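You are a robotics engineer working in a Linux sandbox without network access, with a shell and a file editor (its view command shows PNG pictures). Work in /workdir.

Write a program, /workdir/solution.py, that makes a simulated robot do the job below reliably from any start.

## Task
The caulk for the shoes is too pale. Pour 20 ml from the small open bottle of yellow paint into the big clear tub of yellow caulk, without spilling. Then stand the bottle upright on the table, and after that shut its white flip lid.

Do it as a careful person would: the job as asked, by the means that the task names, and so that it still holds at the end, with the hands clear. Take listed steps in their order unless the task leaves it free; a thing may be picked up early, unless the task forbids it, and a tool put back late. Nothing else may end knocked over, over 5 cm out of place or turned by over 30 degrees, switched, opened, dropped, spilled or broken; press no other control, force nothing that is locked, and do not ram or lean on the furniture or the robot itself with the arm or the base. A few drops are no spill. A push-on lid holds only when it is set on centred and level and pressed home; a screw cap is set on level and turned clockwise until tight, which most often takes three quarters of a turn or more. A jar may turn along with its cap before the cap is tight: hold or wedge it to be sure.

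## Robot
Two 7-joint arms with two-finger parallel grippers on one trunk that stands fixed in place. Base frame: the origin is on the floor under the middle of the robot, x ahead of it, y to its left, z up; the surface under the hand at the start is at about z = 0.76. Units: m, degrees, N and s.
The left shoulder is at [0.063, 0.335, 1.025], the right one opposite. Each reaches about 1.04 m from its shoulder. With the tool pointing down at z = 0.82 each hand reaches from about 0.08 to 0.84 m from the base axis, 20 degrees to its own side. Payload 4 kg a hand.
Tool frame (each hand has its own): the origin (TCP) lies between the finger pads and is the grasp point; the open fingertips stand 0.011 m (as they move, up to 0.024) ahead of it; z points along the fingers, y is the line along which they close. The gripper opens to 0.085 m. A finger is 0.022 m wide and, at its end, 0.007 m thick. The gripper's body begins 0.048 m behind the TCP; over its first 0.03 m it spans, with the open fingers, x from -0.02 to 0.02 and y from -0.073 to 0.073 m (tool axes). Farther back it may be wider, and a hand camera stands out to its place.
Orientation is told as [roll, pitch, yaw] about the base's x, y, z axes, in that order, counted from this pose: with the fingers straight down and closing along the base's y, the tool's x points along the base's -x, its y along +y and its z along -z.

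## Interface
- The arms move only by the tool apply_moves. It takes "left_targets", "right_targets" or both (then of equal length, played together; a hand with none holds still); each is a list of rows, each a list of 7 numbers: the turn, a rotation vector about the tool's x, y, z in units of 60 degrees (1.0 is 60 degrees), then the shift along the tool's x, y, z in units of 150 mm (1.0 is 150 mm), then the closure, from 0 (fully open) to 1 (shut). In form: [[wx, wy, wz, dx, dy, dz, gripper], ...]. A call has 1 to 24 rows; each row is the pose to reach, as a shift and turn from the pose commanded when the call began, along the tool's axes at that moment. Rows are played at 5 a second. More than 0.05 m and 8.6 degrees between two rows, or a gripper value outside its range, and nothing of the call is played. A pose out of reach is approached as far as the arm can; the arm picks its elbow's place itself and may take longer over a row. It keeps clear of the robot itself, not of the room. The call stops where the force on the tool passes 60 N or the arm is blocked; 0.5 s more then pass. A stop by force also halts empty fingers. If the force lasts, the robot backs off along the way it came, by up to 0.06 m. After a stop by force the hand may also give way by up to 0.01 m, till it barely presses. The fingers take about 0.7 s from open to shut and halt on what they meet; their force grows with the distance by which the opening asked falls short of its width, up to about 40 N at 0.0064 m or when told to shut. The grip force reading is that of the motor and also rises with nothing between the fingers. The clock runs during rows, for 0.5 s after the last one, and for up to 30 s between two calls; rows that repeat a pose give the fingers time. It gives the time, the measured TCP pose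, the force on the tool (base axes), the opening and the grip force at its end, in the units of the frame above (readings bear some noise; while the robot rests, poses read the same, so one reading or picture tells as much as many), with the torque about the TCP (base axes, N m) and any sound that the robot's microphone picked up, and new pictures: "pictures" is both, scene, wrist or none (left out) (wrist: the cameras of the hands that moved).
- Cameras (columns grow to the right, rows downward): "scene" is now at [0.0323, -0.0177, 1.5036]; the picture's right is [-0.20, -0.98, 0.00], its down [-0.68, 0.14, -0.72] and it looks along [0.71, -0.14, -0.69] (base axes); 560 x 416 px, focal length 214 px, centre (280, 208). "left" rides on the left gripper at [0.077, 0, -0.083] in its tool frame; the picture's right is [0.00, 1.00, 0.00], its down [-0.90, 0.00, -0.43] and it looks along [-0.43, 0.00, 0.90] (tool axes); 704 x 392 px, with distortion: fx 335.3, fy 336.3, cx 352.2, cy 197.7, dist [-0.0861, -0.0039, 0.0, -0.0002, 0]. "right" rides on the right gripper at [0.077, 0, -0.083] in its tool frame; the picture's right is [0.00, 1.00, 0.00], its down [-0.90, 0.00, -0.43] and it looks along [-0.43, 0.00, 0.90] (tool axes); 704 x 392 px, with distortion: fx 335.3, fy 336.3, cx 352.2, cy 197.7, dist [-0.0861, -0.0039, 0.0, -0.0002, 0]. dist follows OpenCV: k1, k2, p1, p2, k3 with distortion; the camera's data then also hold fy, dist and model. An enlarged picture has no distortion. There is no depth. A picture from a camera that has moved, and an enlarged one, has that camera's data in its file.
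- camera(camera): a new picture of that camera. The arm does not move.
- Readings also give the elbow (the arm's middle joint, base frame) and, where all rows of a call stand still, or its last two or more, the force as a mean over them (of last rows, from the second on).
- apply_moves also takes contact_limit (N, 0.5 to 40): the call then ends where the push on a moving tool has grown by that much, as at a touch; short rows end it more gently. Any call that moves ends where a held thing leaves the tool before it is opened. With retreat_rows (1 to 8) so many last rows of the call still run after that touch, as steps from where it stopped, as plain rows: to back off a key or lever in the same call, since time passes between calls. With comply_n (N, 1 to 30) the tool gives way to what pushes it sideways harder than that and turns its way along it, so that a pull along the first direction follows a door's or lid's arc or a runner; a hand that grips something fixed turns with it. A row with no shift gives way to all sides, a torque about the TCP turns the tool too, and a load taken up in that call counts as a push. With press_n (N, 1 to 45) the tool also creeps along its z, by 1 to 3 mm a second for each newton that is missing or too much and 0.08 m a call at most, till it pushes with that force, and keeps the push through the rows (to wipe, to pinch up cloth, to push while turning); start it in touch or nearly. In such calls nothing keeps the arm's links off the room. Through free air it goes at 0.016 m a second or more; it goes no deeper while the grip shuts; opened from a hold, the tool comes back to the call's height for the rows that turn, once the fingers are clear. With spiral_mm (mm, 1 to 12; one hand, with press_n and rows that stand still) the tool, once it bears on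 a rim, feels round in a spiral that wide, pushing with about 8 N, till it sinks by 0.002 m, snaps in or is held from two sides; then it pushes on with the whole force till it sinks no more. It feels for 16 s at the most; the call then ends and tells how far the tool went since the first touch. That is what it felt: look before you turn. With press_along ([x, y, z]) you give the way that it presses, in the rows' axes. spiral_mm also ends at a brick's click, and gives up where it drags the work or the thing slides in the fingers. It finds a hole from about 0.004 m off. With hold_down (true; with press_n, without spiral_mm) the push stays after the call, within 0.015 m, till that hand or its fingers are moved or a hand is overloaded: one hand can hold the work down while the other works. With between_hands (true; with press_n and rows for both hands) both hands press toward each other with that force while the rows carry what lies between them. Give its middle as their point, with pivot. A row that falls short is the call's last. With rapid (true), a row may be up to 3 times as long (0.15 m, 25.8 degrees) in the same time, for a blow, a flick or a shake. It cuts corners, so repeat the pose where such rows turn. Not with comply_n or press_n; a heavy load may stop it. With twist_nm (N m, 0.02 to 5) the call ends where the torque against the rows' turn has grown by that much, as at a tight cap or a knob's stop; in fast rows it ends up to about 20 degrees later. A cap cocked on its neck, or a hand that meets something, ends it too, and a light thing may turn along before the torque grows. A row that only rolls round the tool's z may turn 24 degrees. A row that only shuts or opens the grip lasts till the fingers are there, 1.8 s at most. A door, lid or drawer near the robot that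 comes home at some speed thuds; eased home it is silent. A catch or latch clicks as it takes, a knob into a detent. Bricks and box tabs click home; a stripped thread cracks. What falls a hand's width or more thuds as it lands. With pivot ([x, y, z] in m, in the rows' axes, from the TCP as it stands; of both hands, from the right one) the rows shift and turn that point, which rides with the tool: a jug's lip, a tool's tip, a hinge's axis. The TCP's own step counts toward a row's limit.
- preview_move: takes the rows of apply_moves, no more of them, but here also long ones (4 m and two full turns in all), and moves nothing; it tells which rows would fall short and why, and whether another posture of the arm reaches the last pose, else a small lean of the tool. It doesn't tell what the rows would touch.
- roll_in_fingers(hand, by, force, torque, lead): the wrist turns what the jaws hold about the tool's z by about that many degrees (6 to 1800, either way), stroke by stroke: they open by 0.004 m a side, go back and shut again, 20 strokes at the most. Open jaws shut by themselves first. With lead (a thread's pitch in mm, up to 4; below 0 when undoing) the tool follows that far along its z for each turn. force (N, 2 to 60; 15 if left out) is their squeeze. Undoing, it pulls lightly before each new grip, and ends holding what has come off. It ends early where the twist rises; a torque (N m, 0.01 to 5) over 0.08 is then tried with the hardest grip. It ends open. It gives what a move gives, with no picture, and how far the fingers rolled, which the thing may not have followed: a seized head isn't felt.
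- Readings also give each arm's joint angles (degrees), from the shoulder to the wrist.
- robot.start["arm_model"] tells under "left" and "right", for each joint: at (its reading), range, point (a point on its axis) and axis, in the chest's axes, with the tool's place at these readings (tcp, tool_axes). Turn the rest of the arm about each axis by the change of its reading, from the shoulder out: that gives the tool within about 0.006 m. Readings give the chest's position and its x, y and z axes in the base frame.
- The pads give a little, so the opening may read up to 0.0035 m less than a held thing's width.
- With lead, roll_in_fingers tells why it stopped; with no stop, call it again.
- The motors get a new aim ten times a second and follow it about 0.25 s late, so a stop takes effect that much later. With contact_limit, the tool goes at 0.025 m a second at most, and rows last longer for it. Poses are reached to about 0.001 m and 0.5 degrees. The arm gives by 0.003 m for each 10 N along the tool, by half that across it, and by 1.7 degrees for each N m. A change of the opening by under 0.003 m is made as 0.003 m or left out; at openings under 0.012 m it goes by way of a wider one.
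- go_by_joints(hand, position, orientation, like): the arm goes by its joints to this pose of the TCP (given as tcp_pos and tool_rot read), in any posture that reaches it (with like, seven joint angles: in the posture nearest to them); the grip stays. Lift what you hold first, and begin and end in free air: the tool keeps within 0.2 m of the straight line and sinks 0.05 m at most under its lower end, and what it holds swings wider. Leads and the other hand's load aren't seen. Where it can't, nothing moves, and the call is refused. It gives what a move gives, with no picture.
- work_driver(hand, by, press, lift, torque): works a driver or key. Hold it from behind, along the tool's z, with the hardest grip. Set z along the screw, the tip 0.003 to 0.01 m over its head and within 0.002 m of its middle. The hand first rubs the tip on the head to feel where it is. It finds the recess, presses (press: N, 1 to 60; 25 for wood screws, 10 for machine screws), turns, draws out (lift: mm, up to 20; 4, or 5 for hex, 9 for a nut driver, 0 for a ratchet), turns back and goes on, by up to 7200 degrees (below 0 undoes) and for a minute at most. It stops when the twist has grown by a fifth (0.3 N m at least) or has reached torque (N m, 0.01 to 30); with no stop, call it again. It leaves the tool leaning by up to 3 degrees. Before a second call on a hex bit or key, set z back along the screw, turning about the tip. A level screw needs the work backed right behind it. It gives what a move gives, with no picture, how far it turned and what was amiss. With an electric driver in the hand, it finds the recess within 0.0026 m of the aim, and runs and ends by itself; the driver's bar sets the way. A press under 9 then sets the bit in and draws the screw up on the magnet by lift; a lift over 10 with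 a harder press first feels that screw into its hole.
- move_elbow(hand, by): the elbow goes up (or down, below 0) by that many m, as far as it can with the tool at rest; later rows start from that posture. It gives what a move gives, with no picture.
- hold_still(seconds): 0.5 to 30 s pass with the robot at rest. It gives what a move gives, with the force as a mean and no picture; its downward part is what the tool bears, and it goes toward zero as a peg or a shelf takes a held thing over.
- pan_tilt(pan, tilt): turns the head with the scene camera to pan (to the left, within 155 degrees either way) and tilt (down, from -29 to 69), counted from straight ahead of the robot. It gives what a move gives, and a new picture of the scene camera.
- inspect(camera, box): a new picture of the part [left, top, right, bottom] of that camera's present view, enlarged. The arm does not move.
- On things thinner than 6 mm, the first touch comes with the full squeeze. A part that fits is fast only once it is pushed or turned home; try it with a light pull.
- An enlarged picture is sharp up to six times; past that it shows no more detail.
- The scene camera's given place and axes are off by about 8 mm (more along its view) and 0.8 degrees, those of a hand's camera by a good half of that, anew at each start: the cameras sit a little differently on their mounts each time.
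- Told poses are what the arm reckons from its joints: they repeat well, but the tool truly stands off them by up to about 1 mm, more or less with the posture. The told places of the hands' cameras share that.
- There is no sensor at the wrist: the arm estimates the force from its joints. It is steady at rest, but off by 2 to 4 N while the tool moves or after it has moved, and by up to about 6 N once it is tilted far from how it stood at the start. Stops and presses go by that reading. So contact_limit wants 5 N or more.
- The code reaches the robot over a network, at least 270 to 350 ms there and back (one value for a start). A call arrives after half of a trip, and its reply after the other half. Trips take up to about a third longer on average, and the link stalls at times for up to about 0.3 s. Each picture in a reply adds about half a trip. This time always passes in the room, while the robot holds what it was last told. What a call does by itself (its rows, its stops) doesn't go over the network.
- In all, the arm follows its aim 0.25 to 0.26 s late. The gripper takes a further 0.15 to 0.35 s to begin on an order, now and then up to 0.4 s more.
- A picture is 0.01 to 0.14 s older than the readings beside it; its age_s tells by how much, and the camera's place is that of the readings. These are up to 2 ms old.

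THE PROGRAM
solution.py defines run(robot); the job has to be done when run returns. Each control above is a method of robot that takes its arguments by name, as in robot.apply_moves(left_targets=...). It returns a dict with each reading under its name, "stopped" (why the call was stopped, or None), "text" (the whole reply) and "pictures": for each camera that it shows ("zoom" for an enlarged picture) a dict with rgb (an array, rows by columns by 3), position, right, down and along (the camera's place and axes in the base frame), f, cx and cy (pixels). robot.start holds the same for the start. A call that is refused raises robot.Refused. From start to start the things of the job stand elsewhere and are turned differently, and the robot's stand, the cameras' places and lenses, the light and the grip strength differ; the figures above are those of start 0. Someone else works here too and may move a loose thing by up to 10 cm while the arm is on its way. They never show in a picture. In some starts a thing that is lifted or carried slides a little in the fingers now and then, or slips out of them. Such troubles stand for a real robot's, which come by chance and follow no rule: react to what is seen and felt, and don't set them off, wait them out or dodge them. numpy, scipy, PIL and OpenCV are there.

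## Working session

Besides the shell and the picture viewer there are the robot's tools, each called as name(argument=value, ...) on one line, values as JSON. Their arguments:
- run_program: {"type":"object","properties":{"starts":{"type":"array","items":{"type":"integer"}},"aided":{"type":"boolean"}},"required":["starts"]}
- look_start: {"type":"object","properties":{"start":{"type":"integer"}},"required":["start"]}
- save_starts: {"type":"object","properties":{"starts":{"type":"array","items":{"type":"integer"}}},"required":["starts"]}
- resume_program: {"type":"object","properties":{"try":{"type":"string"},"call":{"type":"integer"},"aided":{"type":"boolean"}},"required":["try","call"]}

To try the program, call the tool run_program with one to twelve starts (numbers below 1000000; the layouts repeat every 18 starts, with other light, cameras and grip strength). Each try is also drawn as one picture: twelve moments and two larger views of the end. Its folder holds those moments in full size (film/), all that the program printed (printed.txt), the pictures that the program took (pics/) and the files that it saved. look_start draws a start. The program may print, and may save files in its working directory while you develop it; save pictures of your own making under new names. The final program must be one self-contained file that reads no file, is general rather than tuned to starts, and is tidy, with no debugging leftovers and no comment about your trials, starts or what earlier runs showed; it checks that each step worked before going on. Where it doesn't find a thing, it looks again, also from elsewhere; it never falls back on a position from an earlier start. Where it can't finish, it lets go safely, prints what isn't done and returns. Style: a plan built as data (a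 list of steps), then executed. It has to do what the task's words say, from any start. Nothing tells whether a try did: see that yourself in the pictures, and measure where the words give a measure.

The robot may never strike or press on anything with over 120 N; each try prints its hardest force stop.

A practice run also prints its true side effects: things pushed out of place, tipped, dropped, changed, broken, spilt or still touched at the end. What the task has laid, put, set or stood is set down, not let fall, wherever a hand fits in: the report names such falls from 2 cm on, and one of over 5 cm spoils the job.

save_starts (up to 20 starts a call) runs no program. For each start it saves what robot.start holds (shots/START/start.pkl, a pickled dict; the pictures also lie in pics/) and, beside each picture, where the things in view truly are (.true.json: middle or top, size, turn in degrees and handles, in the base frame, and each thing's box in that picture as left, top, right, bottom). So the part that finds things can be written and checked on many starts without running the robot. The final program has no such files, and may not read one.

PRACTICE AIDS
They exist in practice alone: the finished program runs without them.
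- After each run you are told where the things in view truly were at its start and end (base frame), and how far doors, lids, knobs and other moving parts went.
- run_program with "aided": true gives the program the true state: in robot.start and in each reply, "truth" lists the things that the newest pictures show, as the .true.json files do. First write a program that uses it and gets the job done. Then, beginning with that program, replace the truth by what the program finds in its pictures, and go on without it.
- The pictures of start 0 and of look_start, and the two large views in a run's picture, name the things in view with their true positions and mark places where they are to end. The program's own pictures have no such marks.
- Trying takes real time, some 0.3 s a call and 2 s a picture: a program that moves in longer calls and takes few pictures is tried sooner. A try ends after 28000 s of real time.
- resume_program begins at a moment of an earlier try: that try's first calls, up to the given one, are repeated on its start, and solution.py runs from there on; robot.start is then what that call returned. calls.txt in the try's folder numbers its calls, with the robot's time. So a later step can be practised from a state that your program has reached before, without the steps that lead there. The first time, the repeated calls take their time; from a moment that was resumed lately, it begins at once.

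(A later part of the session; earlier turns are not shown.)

run_program(starts=[18,19,21,22,23,24,25,26,27,31,32,33], aided=true)

```text
start 18: the program ran to its end; ended at 123 s after 67 calls; force stops 0; side effects: paint yellow is still touched; picture: runs/019_start18/film.png
truly, at the start (base frame, m): paint bottle middle [0.724, 0.074, 0.811], turned 16.0 degrees; ice cream tub middle [0.473, -0.16, 0.828], turned 104.0 degrees; craft table top [0.76, -0.025, 0.76], turned -90.0 degrees; flip lid middle [0.717, 0.099, 0.872], turned to 128.0 degrees (shut 0.0, open 150.0)
truly, at the end (base frame, m): paint bottle middle [0.723, 0.072, 0.825], turned 2.0 degrees; ice cream tub middle [0.473, -0.16, 0.828], turned 104.0 degrees; craft table top [0.76, -0.025, 0.76], turned -90.0 degrees; flip lid middle [0.722, 0.098, 0.887], turned to 128.1 degrees (shut 0.0, open 150.0); clear square lid middle [0.91, 0.08, 0.763], turned -68.0 degrees; half-used caulk cartridge middle [0.834, 0.255, 0.788], turned -44.0 degrees; plastic spoon middle [0.933, 0.125, 0.766], turned -20.0 degrees; caulking gun middle [0.751, 0.285, 0.782], turned -43.0 degrees; gun trigger middle [0.693, 0.315, 0.779], turned to -0.0 degrees (shut 0.0, open 42.0); caulked platform shoe middle [0.841, -0.187, 0.866], turned -66.0 degrees; shoe strap middle [0.845, -0.196, 0.892], turned to -58.0 degrees (shut -58.0, open 70.0); plunger rod middle [0.712, 0.373, 0.789], slid to 0.1072 (shut 0.0, open 0.2); jar cap middle [1.017, -0.002, 0.825], turned -88.0 degrees; square bead jar middle [1.017, -0.002, 0.794], turned -88.0 degrees; plastic spatula middle [0.67, -0.233, 0.764], turned 27.0 degrees; foil dish middle [0.92, 0.408, 0.773], turned -90.0 degrees
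truly, parts that move: flip lid turns from 0 (shut) to 150 (open) degrees: 128 at the start, 128 to 128.1 on the way, 128.1 at the end; gun trigger turns from 0 (shut) to 42 (open) degrees: -0 at the start, -0 to -0 on the way, -0 at the end; release tab turns from 0 (shut) to 10 (open) degrees: -0 at the start, -0 to -0 on the way, -0 at the end; plunger rod slides from 0 (shut) to 200 (open) mm: 107.2 at the start, 107.2 to 107.2 on the way, 107.2 at the end; shoe strap turns from -58 (shut) to 70 (open) degrees: -58 at the start, -58 to -58 on the way, -58 at the end
-65 28 0.0385 [-0.85, 0.0, -1.51] [[0.05, 0.02, 0.51, 2.8, 2.2], [0.32, -0.69, 0.51, 2.8, 1.9], [0.01, 0.0, 0.48, 3.3, 2.1], [-0.06, 0.01, 0.53, 2.9, 1.9], [-0.2, 0.88, 0.6, 2.8, 1.8], [0.06, -0.11, 0.56, 2.9, 2.1], [-0.03, 0.02, 0.5, 2.8, 2.0], [0.21, -0.34, 0.41, 2.8, 1.9]]

start 19: the program ran to its end; ended at 115 s after 67 calls; force stops 0; side effects: paint yellow is still touched; picture: runs/019_start19/film.png
truly, at the start (base frame, m): paint bottle middle [0.788, -0.046, 0.811], turned 114.0 degrees; ice cream tub middle [0.461, -0.156, 0.828], turned 22.0 degrees; craft table top [0.76, -0.075, 0.76], turned -90.0 degrees; flip lid middle [0.764, -0.057, 0.872], turned to 128.0 degrees (shut 0.0, open 150.0)
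truly, at the end (base frame, m): paint bottle middle [0.788, -0.046, 0.826], turned 115.0 degrees; ice cream tub middle [0.461, -0.156, 0.828], turned 22.0 degrees; craft table top [0.76, -0.075, 0.76], turned -90.0 degrees; flip lid middle [0.765, -0.057, 0.887], turned to 128.1 degrees (shut 0.0, open 150.0); clear square lid middle [0.91, 0.03, 0.763], turned -68.0 degrees; caulked platform shoe middle [0.841, -0.237, 0.866], turned -66.0 degrees; plastic spoon middle [0.933, 0.075, 0.766], turned -20.0 degrees; shoe strap middle [0.845, -0.246, 0.892], turned to -58.0 degrees (shut -58.0, open 70.0); jar cap middle [1.017, -0.052, 0.825], turned -88.0 degrees; square bead jar middle [1.017, -0.052, 0.794], turned -88.0 degrees; half-used caulk cartridge middle [0.834, 0.205, 0.788], turned -44.0 degrees; plastic spatula middle [0.67, -0.283, 0.764], turned 27.0 degrees; caulking gun middle [0.751, 0.235, 0.782], turned -43.0 degrees; gun trigger middle [0.693, 0.265, 0.779], turned to -0.0 degrees (shut 0.0, open 42.0); plunger rod middle [0.712, 0.323, 0.789], slid to 0.1072 (shut 0.0, open 0.2); release tab middle [0.693, 0.339, 0.789], turned to -0.0 degrees (shut 0.0, open 10.0)
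truly, parts that move: flip lid turns from 0 (shut) to 150 (open) degrees: 128 at the start, 128 to 128.1 on the way, 128.1 at the end; release tab turns from 0 (shut) to 10 (open) degrees: -0 at the start, -0 to -0 on the way, -0 at the end; gun trigger turns from 0 (shut) to 42 (open) degrees: -0 at the start, -0 to -0 on the way, -0 at the end; plunger rod slides from 0 (shut) to 200 (open) mm: 107.2 at the start, 107.2 to 107.2 on the way, 107.2 at the end; shoe strap turns from -58 (shut) to 70 (open) degrees: -58 at the start, -58 to -58 on the way, -58 at the end; shoe strap turns from -58 (shut) to 70 (open) degrees: -58 at the start, -58 to -58 on the way, -58 at the end; shoe strap turns from -58 (shut) to 70 (open) degrees: -58 at the start, -58 to -58 on the way, -58 at the end
-65 28 0.0388 [3.64, -0.31, -5.98] [[0.05, -0.01, 0.47, 2.7, 2.1], [-0.02, 0.03, 0.53, 2.7, 2.0], [0.05, -0.04, -0.03, 3.0, 1.9], [-0.14, 0.01, 0.46, 2.7, 2.6], [0.16, 0.01, 0.48, 2.7, 2.4], [0.01, -0.01, 0.42, 3.0, 2.6], [-0.04, 0.02, 0.48, 3.0, 2.6], [0.07, 0.02, 0.47, 2.7, 2.3]]

start 21: the program ran to its end; ended at 117 s after 67 calls; force stops 0; side effects: paint yellow is still touched; picture: runs/019_start21/film.png
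truly, at the start (base frame, m): paint bottle middle [0.744, 0.016, 0.811], turned 69.0 degrees; ice cream tub middle [0.575, -0.001, 0.828], turned 172.0 degrees; craft table top [0.71, -0.025, 0.76], turned -90.0 degrees; flip lid middle [0.72, 0.025, 0.872], turned to 128.0 degrees (shut 0.0, open 150.0); plastic spatula middle [0.62, -0.233, 0.764], turned 27.0 degrees; gun trigger middle [0.643, 0.315, 0.779], turned to -0.0 degrees (shut 0.0, open 42.0); caulking gun middle [0.701, 0.285, 0.782], turned -43.0 degrees; shoe strap middle [0.795, -0.196, 0.892], turned to -58.0 degrees (shut -58.0, open 70.0); release tab middle [0.643, 0.389, 0.789], turned to -0.0 degrees (shut 0.0, open 10.0); plunger rod middle [0.662, 0.373, 0.789], slid to 0.1072 (shut 0.0, open 0.2)
truly, at the end (base frame, m): paint bottle middle [0.744, 0.016, 0.822], turned 67.0 degrees; ice cream tub middle [0.575, -0.001, 0.828], turned 172.0 degrees; craft table top [0.71, -0.025, 0.76], turned -90.0 degrees; flip lid middle [0.72, 0.032, 0.883], turned to 128.1 degrees (shut 0.0, open 150.0); clear square lid middle [0.86, 0.08, 0.763], turned -68.0 degrees; plastic spoon middle [0.883, 0.125, 0.766], turned -20.0 degrees; caulked platform shoe middle [0.791, -0.187, 0.866], turned -66.0 degrees; jar cap middle [0.967, -0.002, 0.825], turned -88.0 degrees; shoe strap middle [0.795, -0.196, 0.892], turned to -58.0 degrees (shut -58.0, open 70.0); square bead jar middle [0.967, -0.002, 0.794], turned -88.0 degrees; half-used caulk cartridge middle [0.784, 0.255, 0.788], turned -44.0 degrees; plastic spatula middle [0.62, -0.233, 0.764], turned 27.0 degrees; caulking gun middle [0.701, 0.285, 0.782], turned -43.0 degrees; gun trigger middle [0.643, 0.315, 0.779], turned to -0.0 degrees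 (shut 0.0, open 42.0); plunger rod middle [0.662, 0.373, 0.789], slid to 0.1072 (shut 0.0, open 0.2); release tab middle [0.643, 0.389, 0.789], turned to -0.0 degrees (shut 0.0, open 10.0)
truly, parts that move: flip lid turns from 0 (shut) to 150 (open) degrees: 128 at the start, 128 to 128.1 on the way, 128.1 at the end; gun trigger turns from 0 (shut) to 42 (open) degrees: -0 at the start, -0 to -0 on the way, -0 at the end; shoe strap turns from -58 (shut) to 70 (open) degrees: -58 at the start, -58 to -58 on the way, -58 at the end; release tab turns from 0 (shut) to 10 (open) degrees: -0 at the start, -0 to -0 on the way, -0 at the end; plunger rod slides from 0 (shut) to 200 (open) mm: 107.2 at the start, 107.2 to 107.2 on the way, 107.2 at the end
-90 28 0.0383 [-1.86, 2.02, 1.48] [[-0.55, -1.2, 1.18, 2.9, 1.8], [0.2, 0.09, 0.6, 2.8, 2.3], [0.01, -0.1, 0.52, 3.4, 2.4], [-0.03, 0.02, 0.46, 2.9, 2.0], [0.45, 0.68, 0.62, 2.8, 1.9], [0.17, 0.16, -0.12, 2.9, 2.7], [0.45, 1.03, 1.92, 2.9, 1.9], [-0.01, 0.05, 0.53, 2.8, 2.0]]

start 22: the program ran to its end; ended at 119 s after 67 calls; force stops 0; side effects: paint yellow is still touched; picture: runs/019_start22/film.png
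truly, at the start (base frame, m): paint bottle middle [0.761, -0.04, 0.811], turned 155.0 degrees; ice cream tub middle [0.559, -0.031, 0.828], turned -144.0 degrees; craft table top [0.71, -0.025, 0.76], turned -90.0 degrees; flip lid middle [0.75, -0.063, 0.872], turned to 128.0 degrees (shut 0.0, open 150.0); plastic spatula middle [0.62, -0.233, 0.764], turned 27.0 degrees; shoe strap middle [0.795, -0.196, 0.892], turned to -58.0 degrees (shut -58.0, open 70.0)
truly, at the end (base frame, m): paint bottle middle [0.761, -0.039, 0.826], turned 163.0 degrees; ice cream tub middle [0.559, -0.031, 0.828], turned -144.0 degrees; craft table top [0.71, -0.025, 0.76], turned -90.0 degrees; flip lid middle [0.753, -0.064, 0.887], turned to 128.1 degrees (shut 0.0, open 150.0); caulked platform shoe middle [0.791, -0.187, 0.866], turned -66.0 degrees; clear square lid middle [0.86, 0.08, 0.763], turned -68.0 degrees; shoe strap middle [0.795, -0.196, 0.892], turned to -58.0 degrees (shut -58.0, open 70.0); jar cap middle [0.967, -0.001, 0.825], turned -88.0 degrees; square bead jar middle [0.967, -0.001, 0.794], turned -88.0 degrees; plastic spoon middle [0.883, 0.125, 0.766], turned -19.0 degrees; plastic spatula middle [0.62, -0.233, 0.764], turned 27.0 degrees; half-used caulk cartridge middle [0.784, 0.255, 0.788], turned -43.0 degrees; caulking gun middle [0.701, 0.285, 0.782], turned -43.0 degrees; gun trigger middle [0.643, 0.315, 0.779], turned to -0.0 degrees (shut 0.0, open 42.0); shoe strap middle [1.017, -0.327, 0.892], turned to -58.0 degrees (shut -58.0, open 70.0); glitter platform shoe middle [1.027, -0.325, 0.866], turned -167.0 degrees
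truly, parts that move: flip lid turns from 0 (shut) to 150 (open) degrees: 128 at the start, 128 to 128.1 on the way, 128.1 at the end; shoe strap turns from -58 (shut) to 70 (open) degrees: -58 at the start, -58 to -58 on the way, -58 at the end; gun trigger turns from 0 (shut) to 42 (open) degrees: -0 at the start, -0 to -0 on the way, -0 at the end; release tab turns from 0 (shut) to 10 (open) degrees: -0 at the start, -0 to -0 on the way, -0 at the end; plunger rod slides from 0 (shut) to 200 (open) mm: 107.2 at the start, 107.2 to 107.2 on the way, 107.2 at the end; shoe strap turns from -58 (shut) to 70 (open) degrees: -58 at the start, -58 to -58 on the way, -58 at the end; shoe strap turns from -58 (shut) to 70 (open) degrees: -58 at the start, -58 to -58 on the way, -58 at the end
-75 28 0.0381 [2.18, -2.67, -6.03] [[-1.64, -1.23, -0.35, 2.9, 1.9], [0.08, 0.11, 0.44, 2.8, 2.1], [-0.85, -0.28, 0.36, 2.9, 1.7], [0.0, -0.06, 0.44, 2.8, 2.1], [-0.04, 0.0, 0.55, 2.8, 1.9], [-0.06, 0.01, 0.45, 2.8, 2.0], [-0.06, -0.05, 0.53, 3.1, 1.9], [0.88, -0.26, -1.7, 3.1, 1.9]]

start 23: the program ran to its end; ended at 121 s after 67 calls; force stops 0; side effects: paint yellow is still touched; picture: runs/019_start23/film.png
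truly, at the start (base frame, m): paint bottle middle [0.64, 0.039, 0.811], turned 84.0 degrees; ice cream tub middle [0.49, -0.019, 0.828], turned -154.0 degrees; craft table top [0.71, -0.025, 0.76], turned -90.0 degrees; flip lid middle [0.614, 0.042, 0.872], turned to 128.0 degrees (shut 0.0, open 150.0); plastic spatula middle [0.62, -0.233, 0.764], turned 27.0 degrees; shoe strap middle [0.795, -0.196, 0.892], turned to -58.0 degrees (shut -58.0, open 70.0)
truly, at the end (base frame, m): paint bottle middle [0.64, 0.04, 0.825], turned 74.0 degrees; ice cream tub middle [0.49, -0.019, 0.828], turned -154.0 degrees; craft table top [0.71, -0.025, 0.76], turned -90.0 degrees; flip lid middle [0.615, 0.047, 0.887], turned to 128.1 degrees (shut 0.0, open 150.0); clear square lid middle [0.86, 0.08, 0.763], turned -68.0 degrees; half-used caulk cartridge middle [0.784, 0.255, 0.788], turned -44.0 degrees; caulked platform shoe middle [0.791, -0.187, 0.866], turned -66.0 degrees; plastic spoon middle [0.883, 0.125, 0.766], turned -20.0 degrees; gun trigger middle [0.643, 0.315, 0.779], turned to -0.0 degrees (shut 0.0, open 42.0); caulking gun middle [0.701, 0.285, 0.782], turned -43.0 degrees; plastic spatula middle [0.62, -0.233, 0.764], turned 27.0 degrees; shoe strap middle [0.795, -0.196, 0.892], turned to -58.0 degrees (shut -58.0, open 70.0); jar cap middle [0.967, -0.002, 0.825], turned -88.0 degrees; square bead jar middle [0.967, -0.002, 0.794], turned -88.0 degrees; plunger rod middle [0.662, 0.373, 0.789], slid to 0.1072 (shut 0.0, open 0.2); release tab middle [0.643, 0.389, 0.789], turned to -0.0 degrees (shut 0.0, open 10.0)
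truly, parts that move: flip lid turns from 0 (shut) to 150 (open) degrees: 128 at the start, 128 to 128.1 on the way, 128.1 at the end; shoe strap turns from -58 (shut) to 70 (open) degrees: -58 at the start, -58 to -58 on the way, -58 at the end; gun trigger turns from 0 (shut) to 42 (open) degrees: -0 at the start, -0 to -0 on the way, -0 at the end; release tab turns from 0 (shut) to 10 (open) degrees: -0 at the start, -0 to -0 on the way, -0 at the end; plunger rod slides from 0 (shut) to 200 (open) mm: 107.2 at the start, 107.2 to 107.2 on the way, 107.2 at the end
-90 28 0.0384 [1.09, -1.18, -0.45] [[0.06, 0.04, 0.54, 3.2, 2.7], [0.1, 0.0, 0.08, 2.9, 2.7], [0.06, 0.04, 0.52, 2.9, 2.7], [-0.08, 0.11, 0.74, 2.8, 2.7], [-0.12, -0.39, 0.95, 3.0, 2.4], [0.0, 0.0, 0.49, 2.9, 2.2], [-0.73, 0.65, 0.9, 2.9, 1.9], [0.05, -0.07, 0.48, 2.9, 2.5]]

start 24: the program ran to its end; ended at 121 s after 68 calls; force stops 0; side effects: paint yellow is still touched; picture: runs/019_start24/film.png
truly, at the start (base frame, m): paint bottle middle [0.663, 0.087, 0.811], turned 170.0 degrees; ice cream tub middle [0.353, 0.021, 0.828], turned -12.0 degrees; craft table top [0.71, -0.025, 0.76], turned -90.0 degrees; flip lid middle [0.659, 0.061, 0.872], turned to 128.0 degrees (shut 0.0, open 150.0); plastic spatula middle [0.62, -0.233, 0.764], turned 27.0 degrees; shoe strap middle [0.795, -0.196, 0.892], turned to -58.0 degrees (shut -58.0, open 70.0)
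truly, at the end (base frame, m): paint bottle middle [0.659, 0.095, 0.812], turned -162.0 degrees; ice cream tub middle [0.346, 0.005, 0.828], turned -4.0 degrees; craft table top [0.71, -0.025, 0.76], turned -90.0 degrees; flip lid middle [0.664, 0.089, 0.876], turned to 149.1 degrees (shut 0.0, open 150.0); clear square lid middle [0.86, 0.08, 0.763], turned -68.0 degrees; half-used caulk cartridge middle [0.784, 0.255, 0.788], turned -44.0 degrees; caulking gun middle [0.701, 0.285, 0.782], turned -43.0 degrees; gun trigger middle [0.643, 0.315, 0.779], turned to -0.0 degrees (shut 0.0, open 42.0); plastic spoon middle [0.883, 0.125, 0.766], turned -20.0 degrees; plunger rod middle [0.662, 0.373, 0.789], slid to 0.1072 (shut 0.0, open 0.2); caulked platform shoe middle [0.791, -0.187, 0.866], turned -66.0 degrees; release tab middle [0.643, 0.389, 0.789], turned to -0.0 degrees (shut 0.0, open 10.0); shoe strap middle [0.795, -0.196, 0.892], turned to -58.0 degrees (shut -58.0, open 70.0); jar cap middle [0.967, -0.002, 0.825], turned -88.0 degrees; square bead jar middle [0.967, -0.002, 0.794], turned -88.0 degrees; plastic spatula middle [0.62, -0.233, 0.764], turned 27.0 degrees
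truly, parts that move: flip lid turns from 0 (shut) to 150 (open) degrees: 128 at the start, 73.4 to 150 on the way, 149.1 at the end; shoe strap turns from -58 (shut) to 70 (open) degrees: -58 at the start, -58 to -58 on the way, -58 at the end; gun trigger turns from 0 (shut) to 42 (open) degrees: -0 at the start, -0 to -0 on the way, -0 at the end; release tab turns from 0 (shut) to 10 (open) degrees: -0 at the start, -0 to -0 on the way, -0 at the end; plunger rod slides from 0 (shut) to 200 (open) mm: 107.2 at the start, 107.2 to 107.2 on the way, 107.2 at the end
-65 28 0.0384 [0.03, -3.89, 4.72] [[-0.13, 0.24, 0.49, 3.4, 2.0], [-0.01, -0.05, 0.58, 2.9, 2.3], [-0.01, -0.02, 0.56, 3.2, 2.1], [0.13, -0.32, 0.8, 2.8, 2.0], [0.05, 0.01, 0.56, 3.0, 2.0], [-0.03, -0.03, 0.49, 2.9, 2.4], [0.09, 0.01, 0.56, 2.9, 2.1], [0.11, -0.35, 0.67, 2.9, 2.0]]
the left arm did not get through: it fell short time_s: 119.6
left_tcp_pos: [0.6687, 0.0815, 0.8586]
left_tool_rot: [-3.0, 63.9, 111.9]
left_force: [-4.6, 3.4, 39.1]
left_wrist_torque: [-0.56, -0.7, 1.29]
left_gripper_width: 0.0248
left_gripper_force: 27.8
left_joint angles: [17.2, 57.1, 28.4, 98.2, 71.2, -75.1, -35.3]
left_elbow: [0.4011, 0.2311

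start 25: the program ran to its end; ended at 118 s after 67 calls; force stops 0; side effects: paint yellow is still touched; picture: runs/019_start25/film.png
truly, at the start (base frame, m): paint bottle middle [0.54, -0.005, 0.811], turned -177.0 degrees; ice cream tub middle [0.345, 0.027, 0.828], turned -3.0 degrees; craft table top [0.66, -0.075, 0.76], turned -90.0 degrees; flip lid middle [0.542, -0.031, 0.872], turned to 128.0 degrees (shut 0.0, open 150.0)
truly, at the end (base frame, m): paint bottle middle [0.54, -0.005, 0.826], turned -165.0 degrees; ice cream tub middle [0.345, 0.027, 0.828], turned -3.0 degrees; craft table top [0.66, -0.075, 0.76], turned -90.0 degrees; flip lid middle [0.546, -0.03, 0.888], turned to 128.1 degrees (shut 0.0, open 150.0); gun trigger middle [0.593, 0.265, 0.779], turned to -0.0 degrees (shut 0.0, open 42.0); clear square lid middle [0.81, 0.03, 0.763], turned -68.0 degrees; caulking gun middle [0.651, 0.235, 0.782], turned -43.0 degrees; half-used caulk cartridge middle [0.734, 0.205, 0.788], turned -44.0 degrees; plastic spatula middle [0.57, -0.283, 0.764], turned 27.0 degrees; caulked platform shoe middle [0.741, -0.237, 0.866], turned -66.0 degrees; shoe strap middle [0.745, -0.246, 0.892], turned to -58.0 degrees (shut -58.0, open 70.0); plastic spoon middle [0.833, 0.075, 0.766], turned -20.0 degrees; plunger rod middle [0.612, 0.323, 0.789], slid to 0.1072 (shut 0.0, open 0.2); release tab middle [0.593, 0.339, 0.789], turned to -0.0 degrees (shut 0.0, open 10.0); jar cap middle [0.917, -0.052, 0.825], turned -88.0 degrees; square bead jar middle [0.917, -0.052, 0.794], turned -88.0 degrees
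truly, parts that move: flip lid turns from 0 (shut) to 150 (open) degrees: 128 at the start, 128 to 128.1 on the way, 128.1 at the end; release tab turns from 0 (shut) to 10 (open) degrees: -0 at the start, -0 to -0 on the way, -0 at the end; plunger rod slides from 0 (shut) to 200 (open) mm: 107.2 at the start, 107.2 to 107.2 on the way, 107.2 at the end; gun trigger turns from 0 (shut) to 42 (open) degrees: -0 at the start, -0 to -0 on the way, -0 at the end; shoe strap turns from -58 (shut) to 70 (open) degrees: -58 at the start, -58 to -58 on the way, -58 at the end
-90 28 0.0388 [1.06, -2.4, -0.47] [[0.84, -0.99, -0.13, 2.9, 1.9], [-0.01, 0.02, 0.51, 3.3, 2.3], [0.02, 0.03, 0.43, 2.8, 2.3], [0.06, 0.04, 0.6, 3.1, 2.3], [-0.38, -0.77, 0.15, 2.8, 1.8], [0.04, -0.03, 0.55, 2.8, 2.2], [-0.71, 0.21, -0.08, 3.1, 1.9], [0.01, 0.01, 0.52, 2.8, 2.2]]

start 26: the program ran to its end; ended at 116 s after 67 calls; force stops 0; side effects: paint yellow is still touched; picture: runs/019_start26/film.png
truly, at the start (base frame, m): paint bottle middle [0.729, -0.025, 0.811], turned -125.0 degrees; ice cream tub middle [0.56, -0.055, 0.828], turned 104.0 degrees; craft table top [0.71, -0.025, 0.76], turned -90.0 degrees; flip lid middle [0.75, -0.04, 0.872], turned to 128.0 degrees (shut 0.0, open 150.0); plastic spatula middle [0.62, -0.233, 0.764], turned 27.0 degrees; shoe strap middle [0.795, -0.196, 0.892], turned to -58.0 degrees (shut -58.0, open 70.0)
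truly, at the end (base frame, m): paint bottle middle [0.726, -0.017, 0.821], turned -133.0 degrees; ice cream tub middle [0.56, -0.055, 0.828], turned 104.0 degrees; craft table top [0.71, -0.025, 0.76], turned -90.0 degrees; flip lid middle [0.741, -0.025, 0.885], turned to 128.1 degrees (shut 0.0, open 150.0); caulked platform shoe middle [0.791, -0.187, 0.866], turned -66.0 degrees; clear square lid middle [0.86, 0.08, 0.763], turned -68.0 degrees; shoe strap middle [0.795, -0.196, 0.892], turned to -58.0 degrees (shut -58.0, open 70.0); plastic spoon middle [0.883, 0.125, 0.766], turned -19.0 degrees; jar cap middle [0.967, -0.001, 0.825], turned -88.0 degrees; square bead jar middle [0.967, -0.001, 0.794], turned -88.0 degrees; plastic spatula middle [0.62, -0.233, 0.764], turned 27.0 degrees; half-used caulk cartridge middle [0.784, 0.255, 0.788], turned -43.0 degrees; caulking gun middle [0.701, 0.285, 0.782], turned -43.0 degrees; gun trigger middle [0.643, 0.315, 0.779], turned to -0.0 degrees (shut 0.0, open 42.0); plunger rod middle [0.662, 0.373, 0.789], slid to 0.1072 (shut 0.0, open 0.2); shoe strap middle [1.017, -0.327, 0.892], turned to -58.0 degrees (shut -58.0, open 70.0)
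truly, parts that move: flip lid turns from 0 (shut) to 150 (open) degrees: 128 at the start, 128 to 128.1 on the way, 128.1 at the end; shoe strap turns from -58 (shut) to 70 (open) degrees: -58 at the start, -58 to -58 on the way, -58 at the end; gun trigger turns from 0 (shut) to 42 (open) degrees: -0 at the start, -0 to -0 on the way, -0 at the end; release tab turns from 0 (shut) to 10 (open) degrees: -0 at the start, -0 to -0 on the way, -0 at the end; plunger rod slides from 0 (shut) to 200 (open) mm: 107.2 at the start, 107.2 to 107.2 on the way, 107.2 at the end; shoe strap turns from -58 (shut) to 70 (open) degrees: -58 at the start, -58 to -58 on the way, -58 at the end; shoe strap turns from -58 (shut) to 70 (open) degrees: -58 at the start, -58 to -58 on the way, -58 at the end
-65 28 0.0384 [0.12, -2.91, -0.63] [[0.11, -0.06, 0.66, 2.9, 2.4], [0.08, 0.02, 0.41, 2.9, 2.6], [-0.01, -0.08, 0.51, 3.1, 2.2], [0.01, 0.01, 0.55, 3.1, 1.9], [0.73, -0.55, 0.82, 3.1, 1.9], [-0.01, -0.02, 0.58, 3.3, 2.5], [0.13, 0.09, 0.47, 2.8, 2.3], [-0.08, 0.01, 0.5, 2.9, 2.3]]

start 27: the program ran to its end; ended at 123 s after 67 calls; force stops 0; side effects: paint yellow is still touched; picture: runs/019_start27/film.png
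truly, at the start (base frame, m): paint bottle middle [0.627, -0.084, 0.811], turned -6.0 degrees; ice cream tub middle [0.361, -0.121, 0.828], turned 126.0 degrees; craft table top [0.71, -0.125, 0.76], turned -90.0 degrees; flip lid middle [0.63, -0.058, 0.872], turned to 128.0 degrees (shut 0.0, open 150.0)
truly, at the end (base frame, m): paint bottle middle [0.627, -0.085, 0.826], turned 2.0 degrees; ice cream tub middle [0.361, -0.121, 0.828], turned 126.0 degrees; craft table top [0.71, -0.125, 0.76], turned -90.0 degrees; flip lid middle [0.626, -0.059, 0.887], turned to 128.1 degrees (shut 0.0, open 150.0); clear square lid middle [0.86, -0.02, 0.763], turned -68.0 degrees; caulked platform shoe middle [0.791, -0.287, 0.866], turned -66.0 degrees; plastic spatula middle [0.62, -0.333, 0.764], turned 27.0 degrees; shoe strap middle [0.795, -0.296, 0.892], turned to -58.0 degrees (shut -58.0, open 70.0); half-used caulk cartridge middle [0.784, 0.155, 0.788], turned -44.0 degrees; plastic spoon middle [0.883, 0.025, 0.766], turned -20.0 degrees; caulking gun middle [0.701, 0.185, 0.782], turned -43.0 degrees; jar cap middle [0.967, -0.102, 0.825], turned -88.0 degrees; square bead jar middle [0.967, -0.102, 0.794], turned -88.0 degrees; plunger rod middle [0.662, 0.273, 0.789], slid to 0.1072 (shut 0.0, open 0.2)
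truly, parts that move: flip lid turns from 0 (shut) to 150 (open) degrees: 128 at the start, 128 to 128.1 on the way, 128.1 at the end; release tab turns from 0 (shut) to 10 (open) degrees: -0 at the start, -0 to -0 on the way, -0 at the end; plunger rod slides from 0 (shut) to 200 (open) mm: 107.2 at the start, 107.2 to 107.2 on the way, 107.2 at the end; gun trigger turns from 0 (shut) to 42 (open) degrees: -0 at the start, -0 to -0 on the way, -0 at the end; shoe strap turns from -58 (shut) to 70 (open) degrees: -58 at the start, -58 to -58 on the way, -58 at the end
-65 28 0.0383 [-2.86, 0.87, -3.11] [[0.01, -0.01, 0.45, 3.2, 1.9], [0.08, -0.02, 0.44, 3.0, 2.0], [-0.66, -0.01, 0.85, 2.9, 1.9], [-0.13, 0.2, 0.57, 3.4, 1.9], [0.02, -0.05, 0.49, 3.1, 2.5], [-0.05, -0.06, 0.59, 3.0, 2.4], [0.02, 0.08, 0.41, 3.0, 2.3], [0.07, -0.01, 0.52, 2.8, 2.1]]

start 31: the program ran to its end; ended at 128 s after 67 calls; force stops 0; side effects: paint yellow is still touched; picture: runs/019_start31/film.png
truly, at the start (base frame, m): paint bottle middle [0.8, -0.006, 0.811], turned 101.0 degrees; ice cream tub middle [0.474, 0.075, 0.828], turned -75.0 degrees; craft table top [0.76, -0.025, 0.76], turned -90.0 degrees; flip lid middle [0.775, -0.011, 0.872], turned to 128.0 degrees (shut 0.0, open 150.0); plastic spatula middle [0.67, -0.233, 0.764], turned 27.0 degrees
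truly, at the end (base frame, m): paint bottle middle [0.802, -0.008, 0.826], turned 92.0 degrees; ice cream tub middle [0.474, 0.075, 0.828], turned -75.0 degrees; craft table top [0.76, -0.025, 0.76], turned -90.0 degrees; flip lid middle [0.776, -0.009, 0.887], turned to 128.1 degrees (shut 0.0, open 150.0); clear square lid middle [0.91, 0.08, 0.763], turned -68.0 degrees; caulked platform shoe middle [0.841, -0.187, 0.866], turned -66.0 degrees; plastic spoon middle [0.933, 0.125, 0.766], turned -20.0 degrees; shoe strap middle [0.845, -0.196, 0.892], turned to -58.0 degrees (shut -58.0, open 70.0); jar cap middle [1.017, -0.002, 0.825], turned -88.0 degrees; square bead jar middle [1.017, -0.002, 0.794], turned -88.0 degrees; plastic spatula middle [0.67, -0.233, 0.764], turned 27.0 degrees; caulking gun middle [0.751, 0.285, 0.782], turned -43.0 degrees; gun trigger middle [0.693, 0.315, 0.779], turned to -0.0 degrees (shut 0.0, open 42.0); plunger rod middle [0.712, 0.373, 0.789], slid to 0.1072 (shut 0.0, open 0.2); release tab middle [0.693, 0.389, 0.789], turned to -0.0 degrees (shut 0.0, open 10.0); shoe strap middle [1.067, -0.327, 0.892], turned to -58.0 degrees (shut -58.0, open 70.0)
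truly, parts that move: flip lid turns from 0 (shut) to 150 (open) degrees: 128 at the start, 128 to 128.1 on the way, 128.1 at the end; gun trigger turns from 0 (shut) to 42 (open) degrees: -0 at the start, -0 to -0 on the way, -0 at the end; release tab turns from 0 (shut) to 10 (open) degrees: -0 at the start, -0 to -0 on the way, -0 at the end; plunger rod slides from 0 (shut) to 200 (open) mm: 107.2 at the start, 107.2 to 107.2 on the way, 107.2 at the end; shoe strap turns from -58 (shut) to 70 (open) degrees: -58 at the start, -58 to -58 on the way, -58 at the end; shoe strap turns from -58 (shut) to 70 (open) degrees: -58 at the start, -58 to -58 on the way, -58 at the end; shoe strap turns from -58 (shut) to 70 (open) degrees: -58 at the start, -58 to -58 on the way, -58 at the end
-65 28 0.0384 [2.21, -0.04, -0.65] [[0.01, 0.02, 0.49, 3.0, 2.2], [-0.03, -0.01, 0.51, 3.1, 2.0], [0.04, -0.03, 0.49, 3.1, 2.1], [-0.36, 0.32, -0.36, 2.9, 2.1], [-0.1, -0.09, 0.5, 3.0, 2.4], [-0.01, 0.01, 0.4, 3.0, 2.4], [-0.16, 0.03, 0.46, 3.3, 2.5], [0.02, 0.03, 0.45, 3.2, 2.3]]

start 32: the program ran to its end; ended at 119 s after 67 calls; force stops 0; side effects: paint yellow is still touched; picture: runs/019_start32/film.png
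truly, at the start (base frame, m): paint bottle middle [0.514, 0.009, 0.811], turned 0.0 degrees; ice cream tub middle [0.328, -0.094, 0.828], turned -43.0 degrees; craft table top [0.66, -0.075, 0.76], turned -90.0 degrees; flip lid middle [0.514, 0.035, 0.872], turned to 128.0 degrees (shut 0.0, open 150.0); gun trigger middle [0.593, 0.265, 0.779], turned to -0.0 degrees (shut 0.0, open 42.0); release tab middle [0.593, 0.339, 0.789], turned to -0.0 degrees (shut 0.0, open 10.0); caulking gun middle [0.651, 0.235, 0.782], turned -43.0 degrees; plunger rod middle [0.612, 0.323, 0.789], slid to 0.1072 (shut 0.0, open 0.2); half-used caulk cartridge middle [0.734, 0.205, 0.788], turned -44.0 degrees
truly, at the end (base frame, m): paint bottle middle [0.515, 0.007, 0.826], turned 3.0 degrees; ice cream tub middle [0.328, -0.094, 0.828], turned -43.0 degrees; craft table top [0.66, -0.075, 0.76], turned -90.0 degrees; flip lid middle [0.514, 0.032, 0.887], turned to 128.1 degrees (shut 0.0, open 150.0); gun trigger middle [0.593, 0.265, 0.779], turned to -0.0 degrees (shut 0.0, open 42.0); caulking gun middle [0.651, 0.235, 0.782], turned -43.0 degrees; half-used caulk cartridge middle [0.734, 0.205, 0.788], turned -44.0 degrees; clear square lid middle [0.81, 0.03, 0.763], turned -68.0 degrees; plastic spatula middle [0.57, -0.283, 0.764], turned 27.0 degrees; caulked platform shoe middle [0.741, -0.237, 0.866], turned -66.0 degrees; plunger rod middle [0.612, 0.323, 0.789], slid to 0.1072 (shut 0.0, open 0.2); plastic spoon middle [0.833, 0.075, 0.766], turned -20.0 degrees; shoe strap middle [0.745, -0.246, 0.892], turned to -58.0 degrees (shut -58.0, open 70.0); jar cap middle [0.917, -0.052, 0.825], turned -88.0 degrees; square bead jar middle [0.917, -0.052, 0.794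], turned -88.0 degrees
truly, parts that move: flip lid turns from 0 (shut) to 150 (open) degrees: 128 at the start, 128 to 128.1 on the way, 128.1 at the end; gun trigger turns from 0 (shut) to 42 (open) degrees: -0 at the start, -0 to -0 on the way, -0 at the end; release tab turns from 0 (shut) to 10 (open) degrees: -0 at the start, -0 to -0 on the way, -0 at the end; plunger rod slides from 0 (shut) to 200 (open) mm: 107.2 at the start, 107.2 to 107.2 on the way, 107.2 at the end; shoe strap turns from -58 (shut) to 70 (open) degrees: -58 at the start, -58 to -58 on the way, -58 at the end
-65 28 0.0384 [0.04, 1.58, -1.44] [[0.04, -0.08, 0.48, 2.9, 2.5], [-0.01, 0.07, 0.52, 3.0, 2.1], [0.13, 0.11, 0.66, 2.9, 1.9], [-0.02, 0.01, 0.52, 3.0, 2.4], [0.02, -0.08, 0.54, 2.9, 2.2], [-0.05, 0.08, 0.55, 3.5, 2.3], [0.03, 0.04, 0.51, 3.3, 2.3], [-0.05, -0.05, 0.57, 2.9, 2.1]]

start 33: the program ran to its end; ended at 120 s after 67 calls; force stops 0; side effects: paint yellow is still touched; picture: runs/019_start33/film.png
truly, at the start (base frame, m): paint bottle middle [0.685, 0.011, 0.811], turned 141.0 degrees; ice cream tub middle [0.544, -0.055, 0.828], turned 13.0 degrees; craft table top [0.71, -0.075, 0.76], turned -90.0 degrees; flip lid middle [0.669, -0.009, 0.872], turned to 128.0 degrees (shut 0.0, open 150.0)
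truly, at the end (base frame, m): paint bottle middle [0.684, 0.011, 0.826], turned 156.0 degrees; ice cream tub middle [0.544, -0.055, 0.828], turned 13.0 degrees; craft table top [0.71, -0.075, 0.76], turned -90.0 degrees; flip lid middle [0.673, -0.012, 0.888], turned to 128.1 degrees (shut 0.0, open 150.0); clear square lid middle [0.86, 0.03, 0.763], turned -68.0 degrees; half-used caulk cartridge middle [0.784, 0.205, 0.788], turned -44.0 degrees; plastic spoon middle [0.883, 0.075, 0.766], turned -20.0 degrees; caulking gun middle [0.701, 0.235, 0.782], turned -43.0 degrees; gun trigger middle [0.643, 0.265, 0.779], turned to -0.0 degrees (shut 0.0, open 42.0); caulked platform shoe middle [0.791, -0.237, 0.866], turned -66.0 degrees; shoe strap middle [0.795, -0.246, 0.892], turned to -58.0 degrees (shut -58.0, open 70.0); jar cap middle [0.967, -0.052, 0.825], turned -88.0 degrees; square bead jar middle [0.967, -0.052, 0.794], turned -88.0 degrees; plastic spatula middle [0.62, -0.283, 0.764], turned 27.0 degrees; plunger rod middle [0.662, 0.323, 0.789], slid to 0.1072 (shut 0.0, open 0.2); release tab middle [0.643, 0.339, 0.789], turned to -0.0 degrees (shut 0.0, open 10.0)
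truly, parts that move: flip lid turns from 0 (shut) to 150 (open) degrees: 128 at the start, 128 to 128.1 on the way, 128.1 at the end; release tab turns from 0 (shut) to 10 (open) degrees: -0 at the start, -0 to -0 on the way, -0 at the end; gun trigger turns from 0 (shut) to 42 (open) degrees: -0 at the start, -0 to -0 on the way, -0 at the end; plunger rod slides from 0 (shut) to 200 (open) mm: 107.2 at the start, 107.2 to 107.2 on the way, 107.2 at the end; shoe strap turns from -58 (shut) to 70 (open) degrees: -58 at the start, -58 to -58 on the way, -58 at the end
-90 28 0.038 [0.01, -1.23, 0.49] [[0.2, 0.02, 0.67, 2.9, 1.7], [0.06, 0.09, 0.57, 2.9, 2.5], [-0.01, 0.03, 0.55, 2.8, 2.2], [-0.03, -0.04, 0.59, 2.9, 2.5], [0.07, 0.05, 0.61, 2.7, 2.8], [-0.35, -0.2, 0.64, 3.2, 1.7], [-0.05, 0.04, 0.53, 2.9, 2.2], [-0.01, -0.04, 0.55, 3.0, 2.2]]
```

```bash
cd /workdir; ls; cat p1_geom.py
```

```text
base.py
d1.py
e1.py
e2.py
e3.py
e4.py
e5.py
e6.py
e7.py
exp.json
kin.py
lib.py
mont.py
p1_geom.py
p3_plan.py
p3b_arms.py
pics
plan_lib.py
runs
shots
solution.py
start0
t1.py
t2.py
t3.py
tab.py
truth_lib.py
"""Pour 20 ml of paint into the tub of caulk, stand the bottle on the table and shut its lid.

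The left hand handles the bottle, the right hand watches the tub and shuts the lid.  The bottle
is opaque, so the paint is measured by weight, before and after the pour.
"""
import math
from collections import namedtuple

import cv2
import numpy as np
from scipy.optimize import minimize
from scipy.spatial import cKDTree
from scipy.spatial.transform import Rotation

HOLDER, HELPER = 'left', 'right'
TABLE_Z = 0.76

# The things of the job (m); heights count from their feet.
BOTTLE_RADIUS, CAP_RADIUS, BOTTLE_HEIGHT = 0.0165, 0.0138, 0.102
TUB_HALF_AXES, TUB_HEIGHT = (0.095, 0.058), 0.136

UP = np.array([0.0, 0.0, 1.0])
FINGERS_DOWN = np.diag([-1.0, 1.0, -1.0])


class Trouble(Exception):
    """A step did not work out."""


# ---------------------------------------------------------------- geometry

Pose = namedtuple('Pose', 'p R')


def heading(azimuth):
    return np.array([math.cos(math.radians(azimuth)), math.sin(math.radians(azimuth)), 0.0])


def azimuth_of(vector):
    return math.degrees(math.atan2(vector[1], vector[0]))


def wrap(angle):
    return (angle + 180.0) % 360.0 - 180.0


def turn(axis, degrees):
    return cv2.Rodrigues(np.asarray(axis, float) / np.linalg.norm(axis) * math.radians(degrees))[0]


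def turn_between(first, second):
    """The rotation vector (degrees, base axes) that takes one orientation to another."""
    return np.degrees(Rotation.from_matrix(second @ first.T).as_rotvec())


def aim(azimuth, dip):
    """Tool axes with the fingers along an azimuth, `dip` degrees under level, the camera on top."""
    z = heading(azimuth) * math.cos(math.radians(dip)) - UP * math.sin(math.radians(dip))
    y = heading(azimuth - 90)
    return np.column_stack([np.cross(y, z), y, z])


def compose(outer, inner):
    return Pose(outer.p + outer.R @ inner.p, outer.R @ inner.R)


def invert(pose):
    return Pose(-pose.R.T @ pose.p, pose.R.T)


def shifted(pose, by):
    return Pose(pose.p + by, pose.R)


def at_height(pose, z):
    return shifted(pose, UP * (z - pose.p[2]))


def backed_off(pose, distance):
    return shifted(pose, -distance * pose.R[:, 2])


def standing(xy, hinge):
    """The bottle's frame: origin in its foot, z along it, x toward the lid's hinge."""
    return Pose(np.array([xy[0], xy[1], TABLE_Z]), turn(UP, hinge))


def lean_of(pose):
    return math.degrees(math.acos(np.clip(pose.R[2, 2], -1, 1)))


def through(poses, step, degrees):
    """Poses along straight lines through the given ones, without the first."""
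    path = []
    for a, b in zip(poses, poses[1:]):
        swing = turn_between(a.R, b.R)
        n = max(1, math.ceil(np.linalg.norm(b.p - a.p) / step), math.ceil(np.linalg.norm(swing) / degrees))
        for share in np.arange(1, n + 1) / n:
            path.append(Pose(a.p + (b.p - a.p) * share, cv2.Rodrigues(np.radians(swing) * share)[0] @ a.R))
    return path


class Kinematics:
    """The joints of one arm, in the base frame; angles in radians."""

    def __init__(self, start, hand):
        model = start['arm_model'][hand]
        chest, origin = np.array(start['chest axes']).T, np.array(start['chest position'])
        self.at = np.radians(model['at'])
        self.low, self.high = np.radians(model['range']).T
        self.points = np.array(model['point']) @ chest.T + origin
        axes = np.array(model['axis']) @ chest.T
        self.axes = axes / np.linalg.norm(axes, axis=1)[:, None]
        self.tool = Pose(chest @ model['tcp'] + origin,
                         Rotation.from_matrix(chest @ np.array(model['tool_axes']).T).as_matrix())

    def forward(self, q):
        """The tool's pose, and a point on each joint's axis with that axis."""
        R, t = np.eye(3), np.zeros(3)
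        points, axes = np.zeros((7, 3)), np.zeros((7, 3))
        for i, change in enumerate(q - self.at):
            points[i], axes[i] = R @ self.points[i] + t, R @ self.axes[i]
            R = R @ cv2.Rodrigues(self.axes[i] * change)[0]
            t = points[i] - R @ self.points[i]
        return compose(Pose(t, R), self.tool), points, axes

    def solve(self, goal, q, rounds=25):
        """The posture near q that reaches the goal, with its joints' places; None if there is none."""
        for _ in range(rounds):
            tool, points, axes = self.forward(q)
            error = np.concatenate([goal.p - tool.p, 0.3 * cv2.Rodrigues(goal.R @ tool.R.T)[0].ravel()])
            if np.linalg.norm(error) < 2e-3:
                return q, points
            jacobian = np.vstack([np.cross(axes, tool.p - points).T, 0.3 * axes.T])
            change = jacobian.T @ np.linalg.solve(jacobian @ jacobian.T + 1e-4 * np.eye(6), error)
            q = np.clip(q + change * min(1.0, 0.5 / np.abs(change).max()), self.low, self.high)
        return None
```

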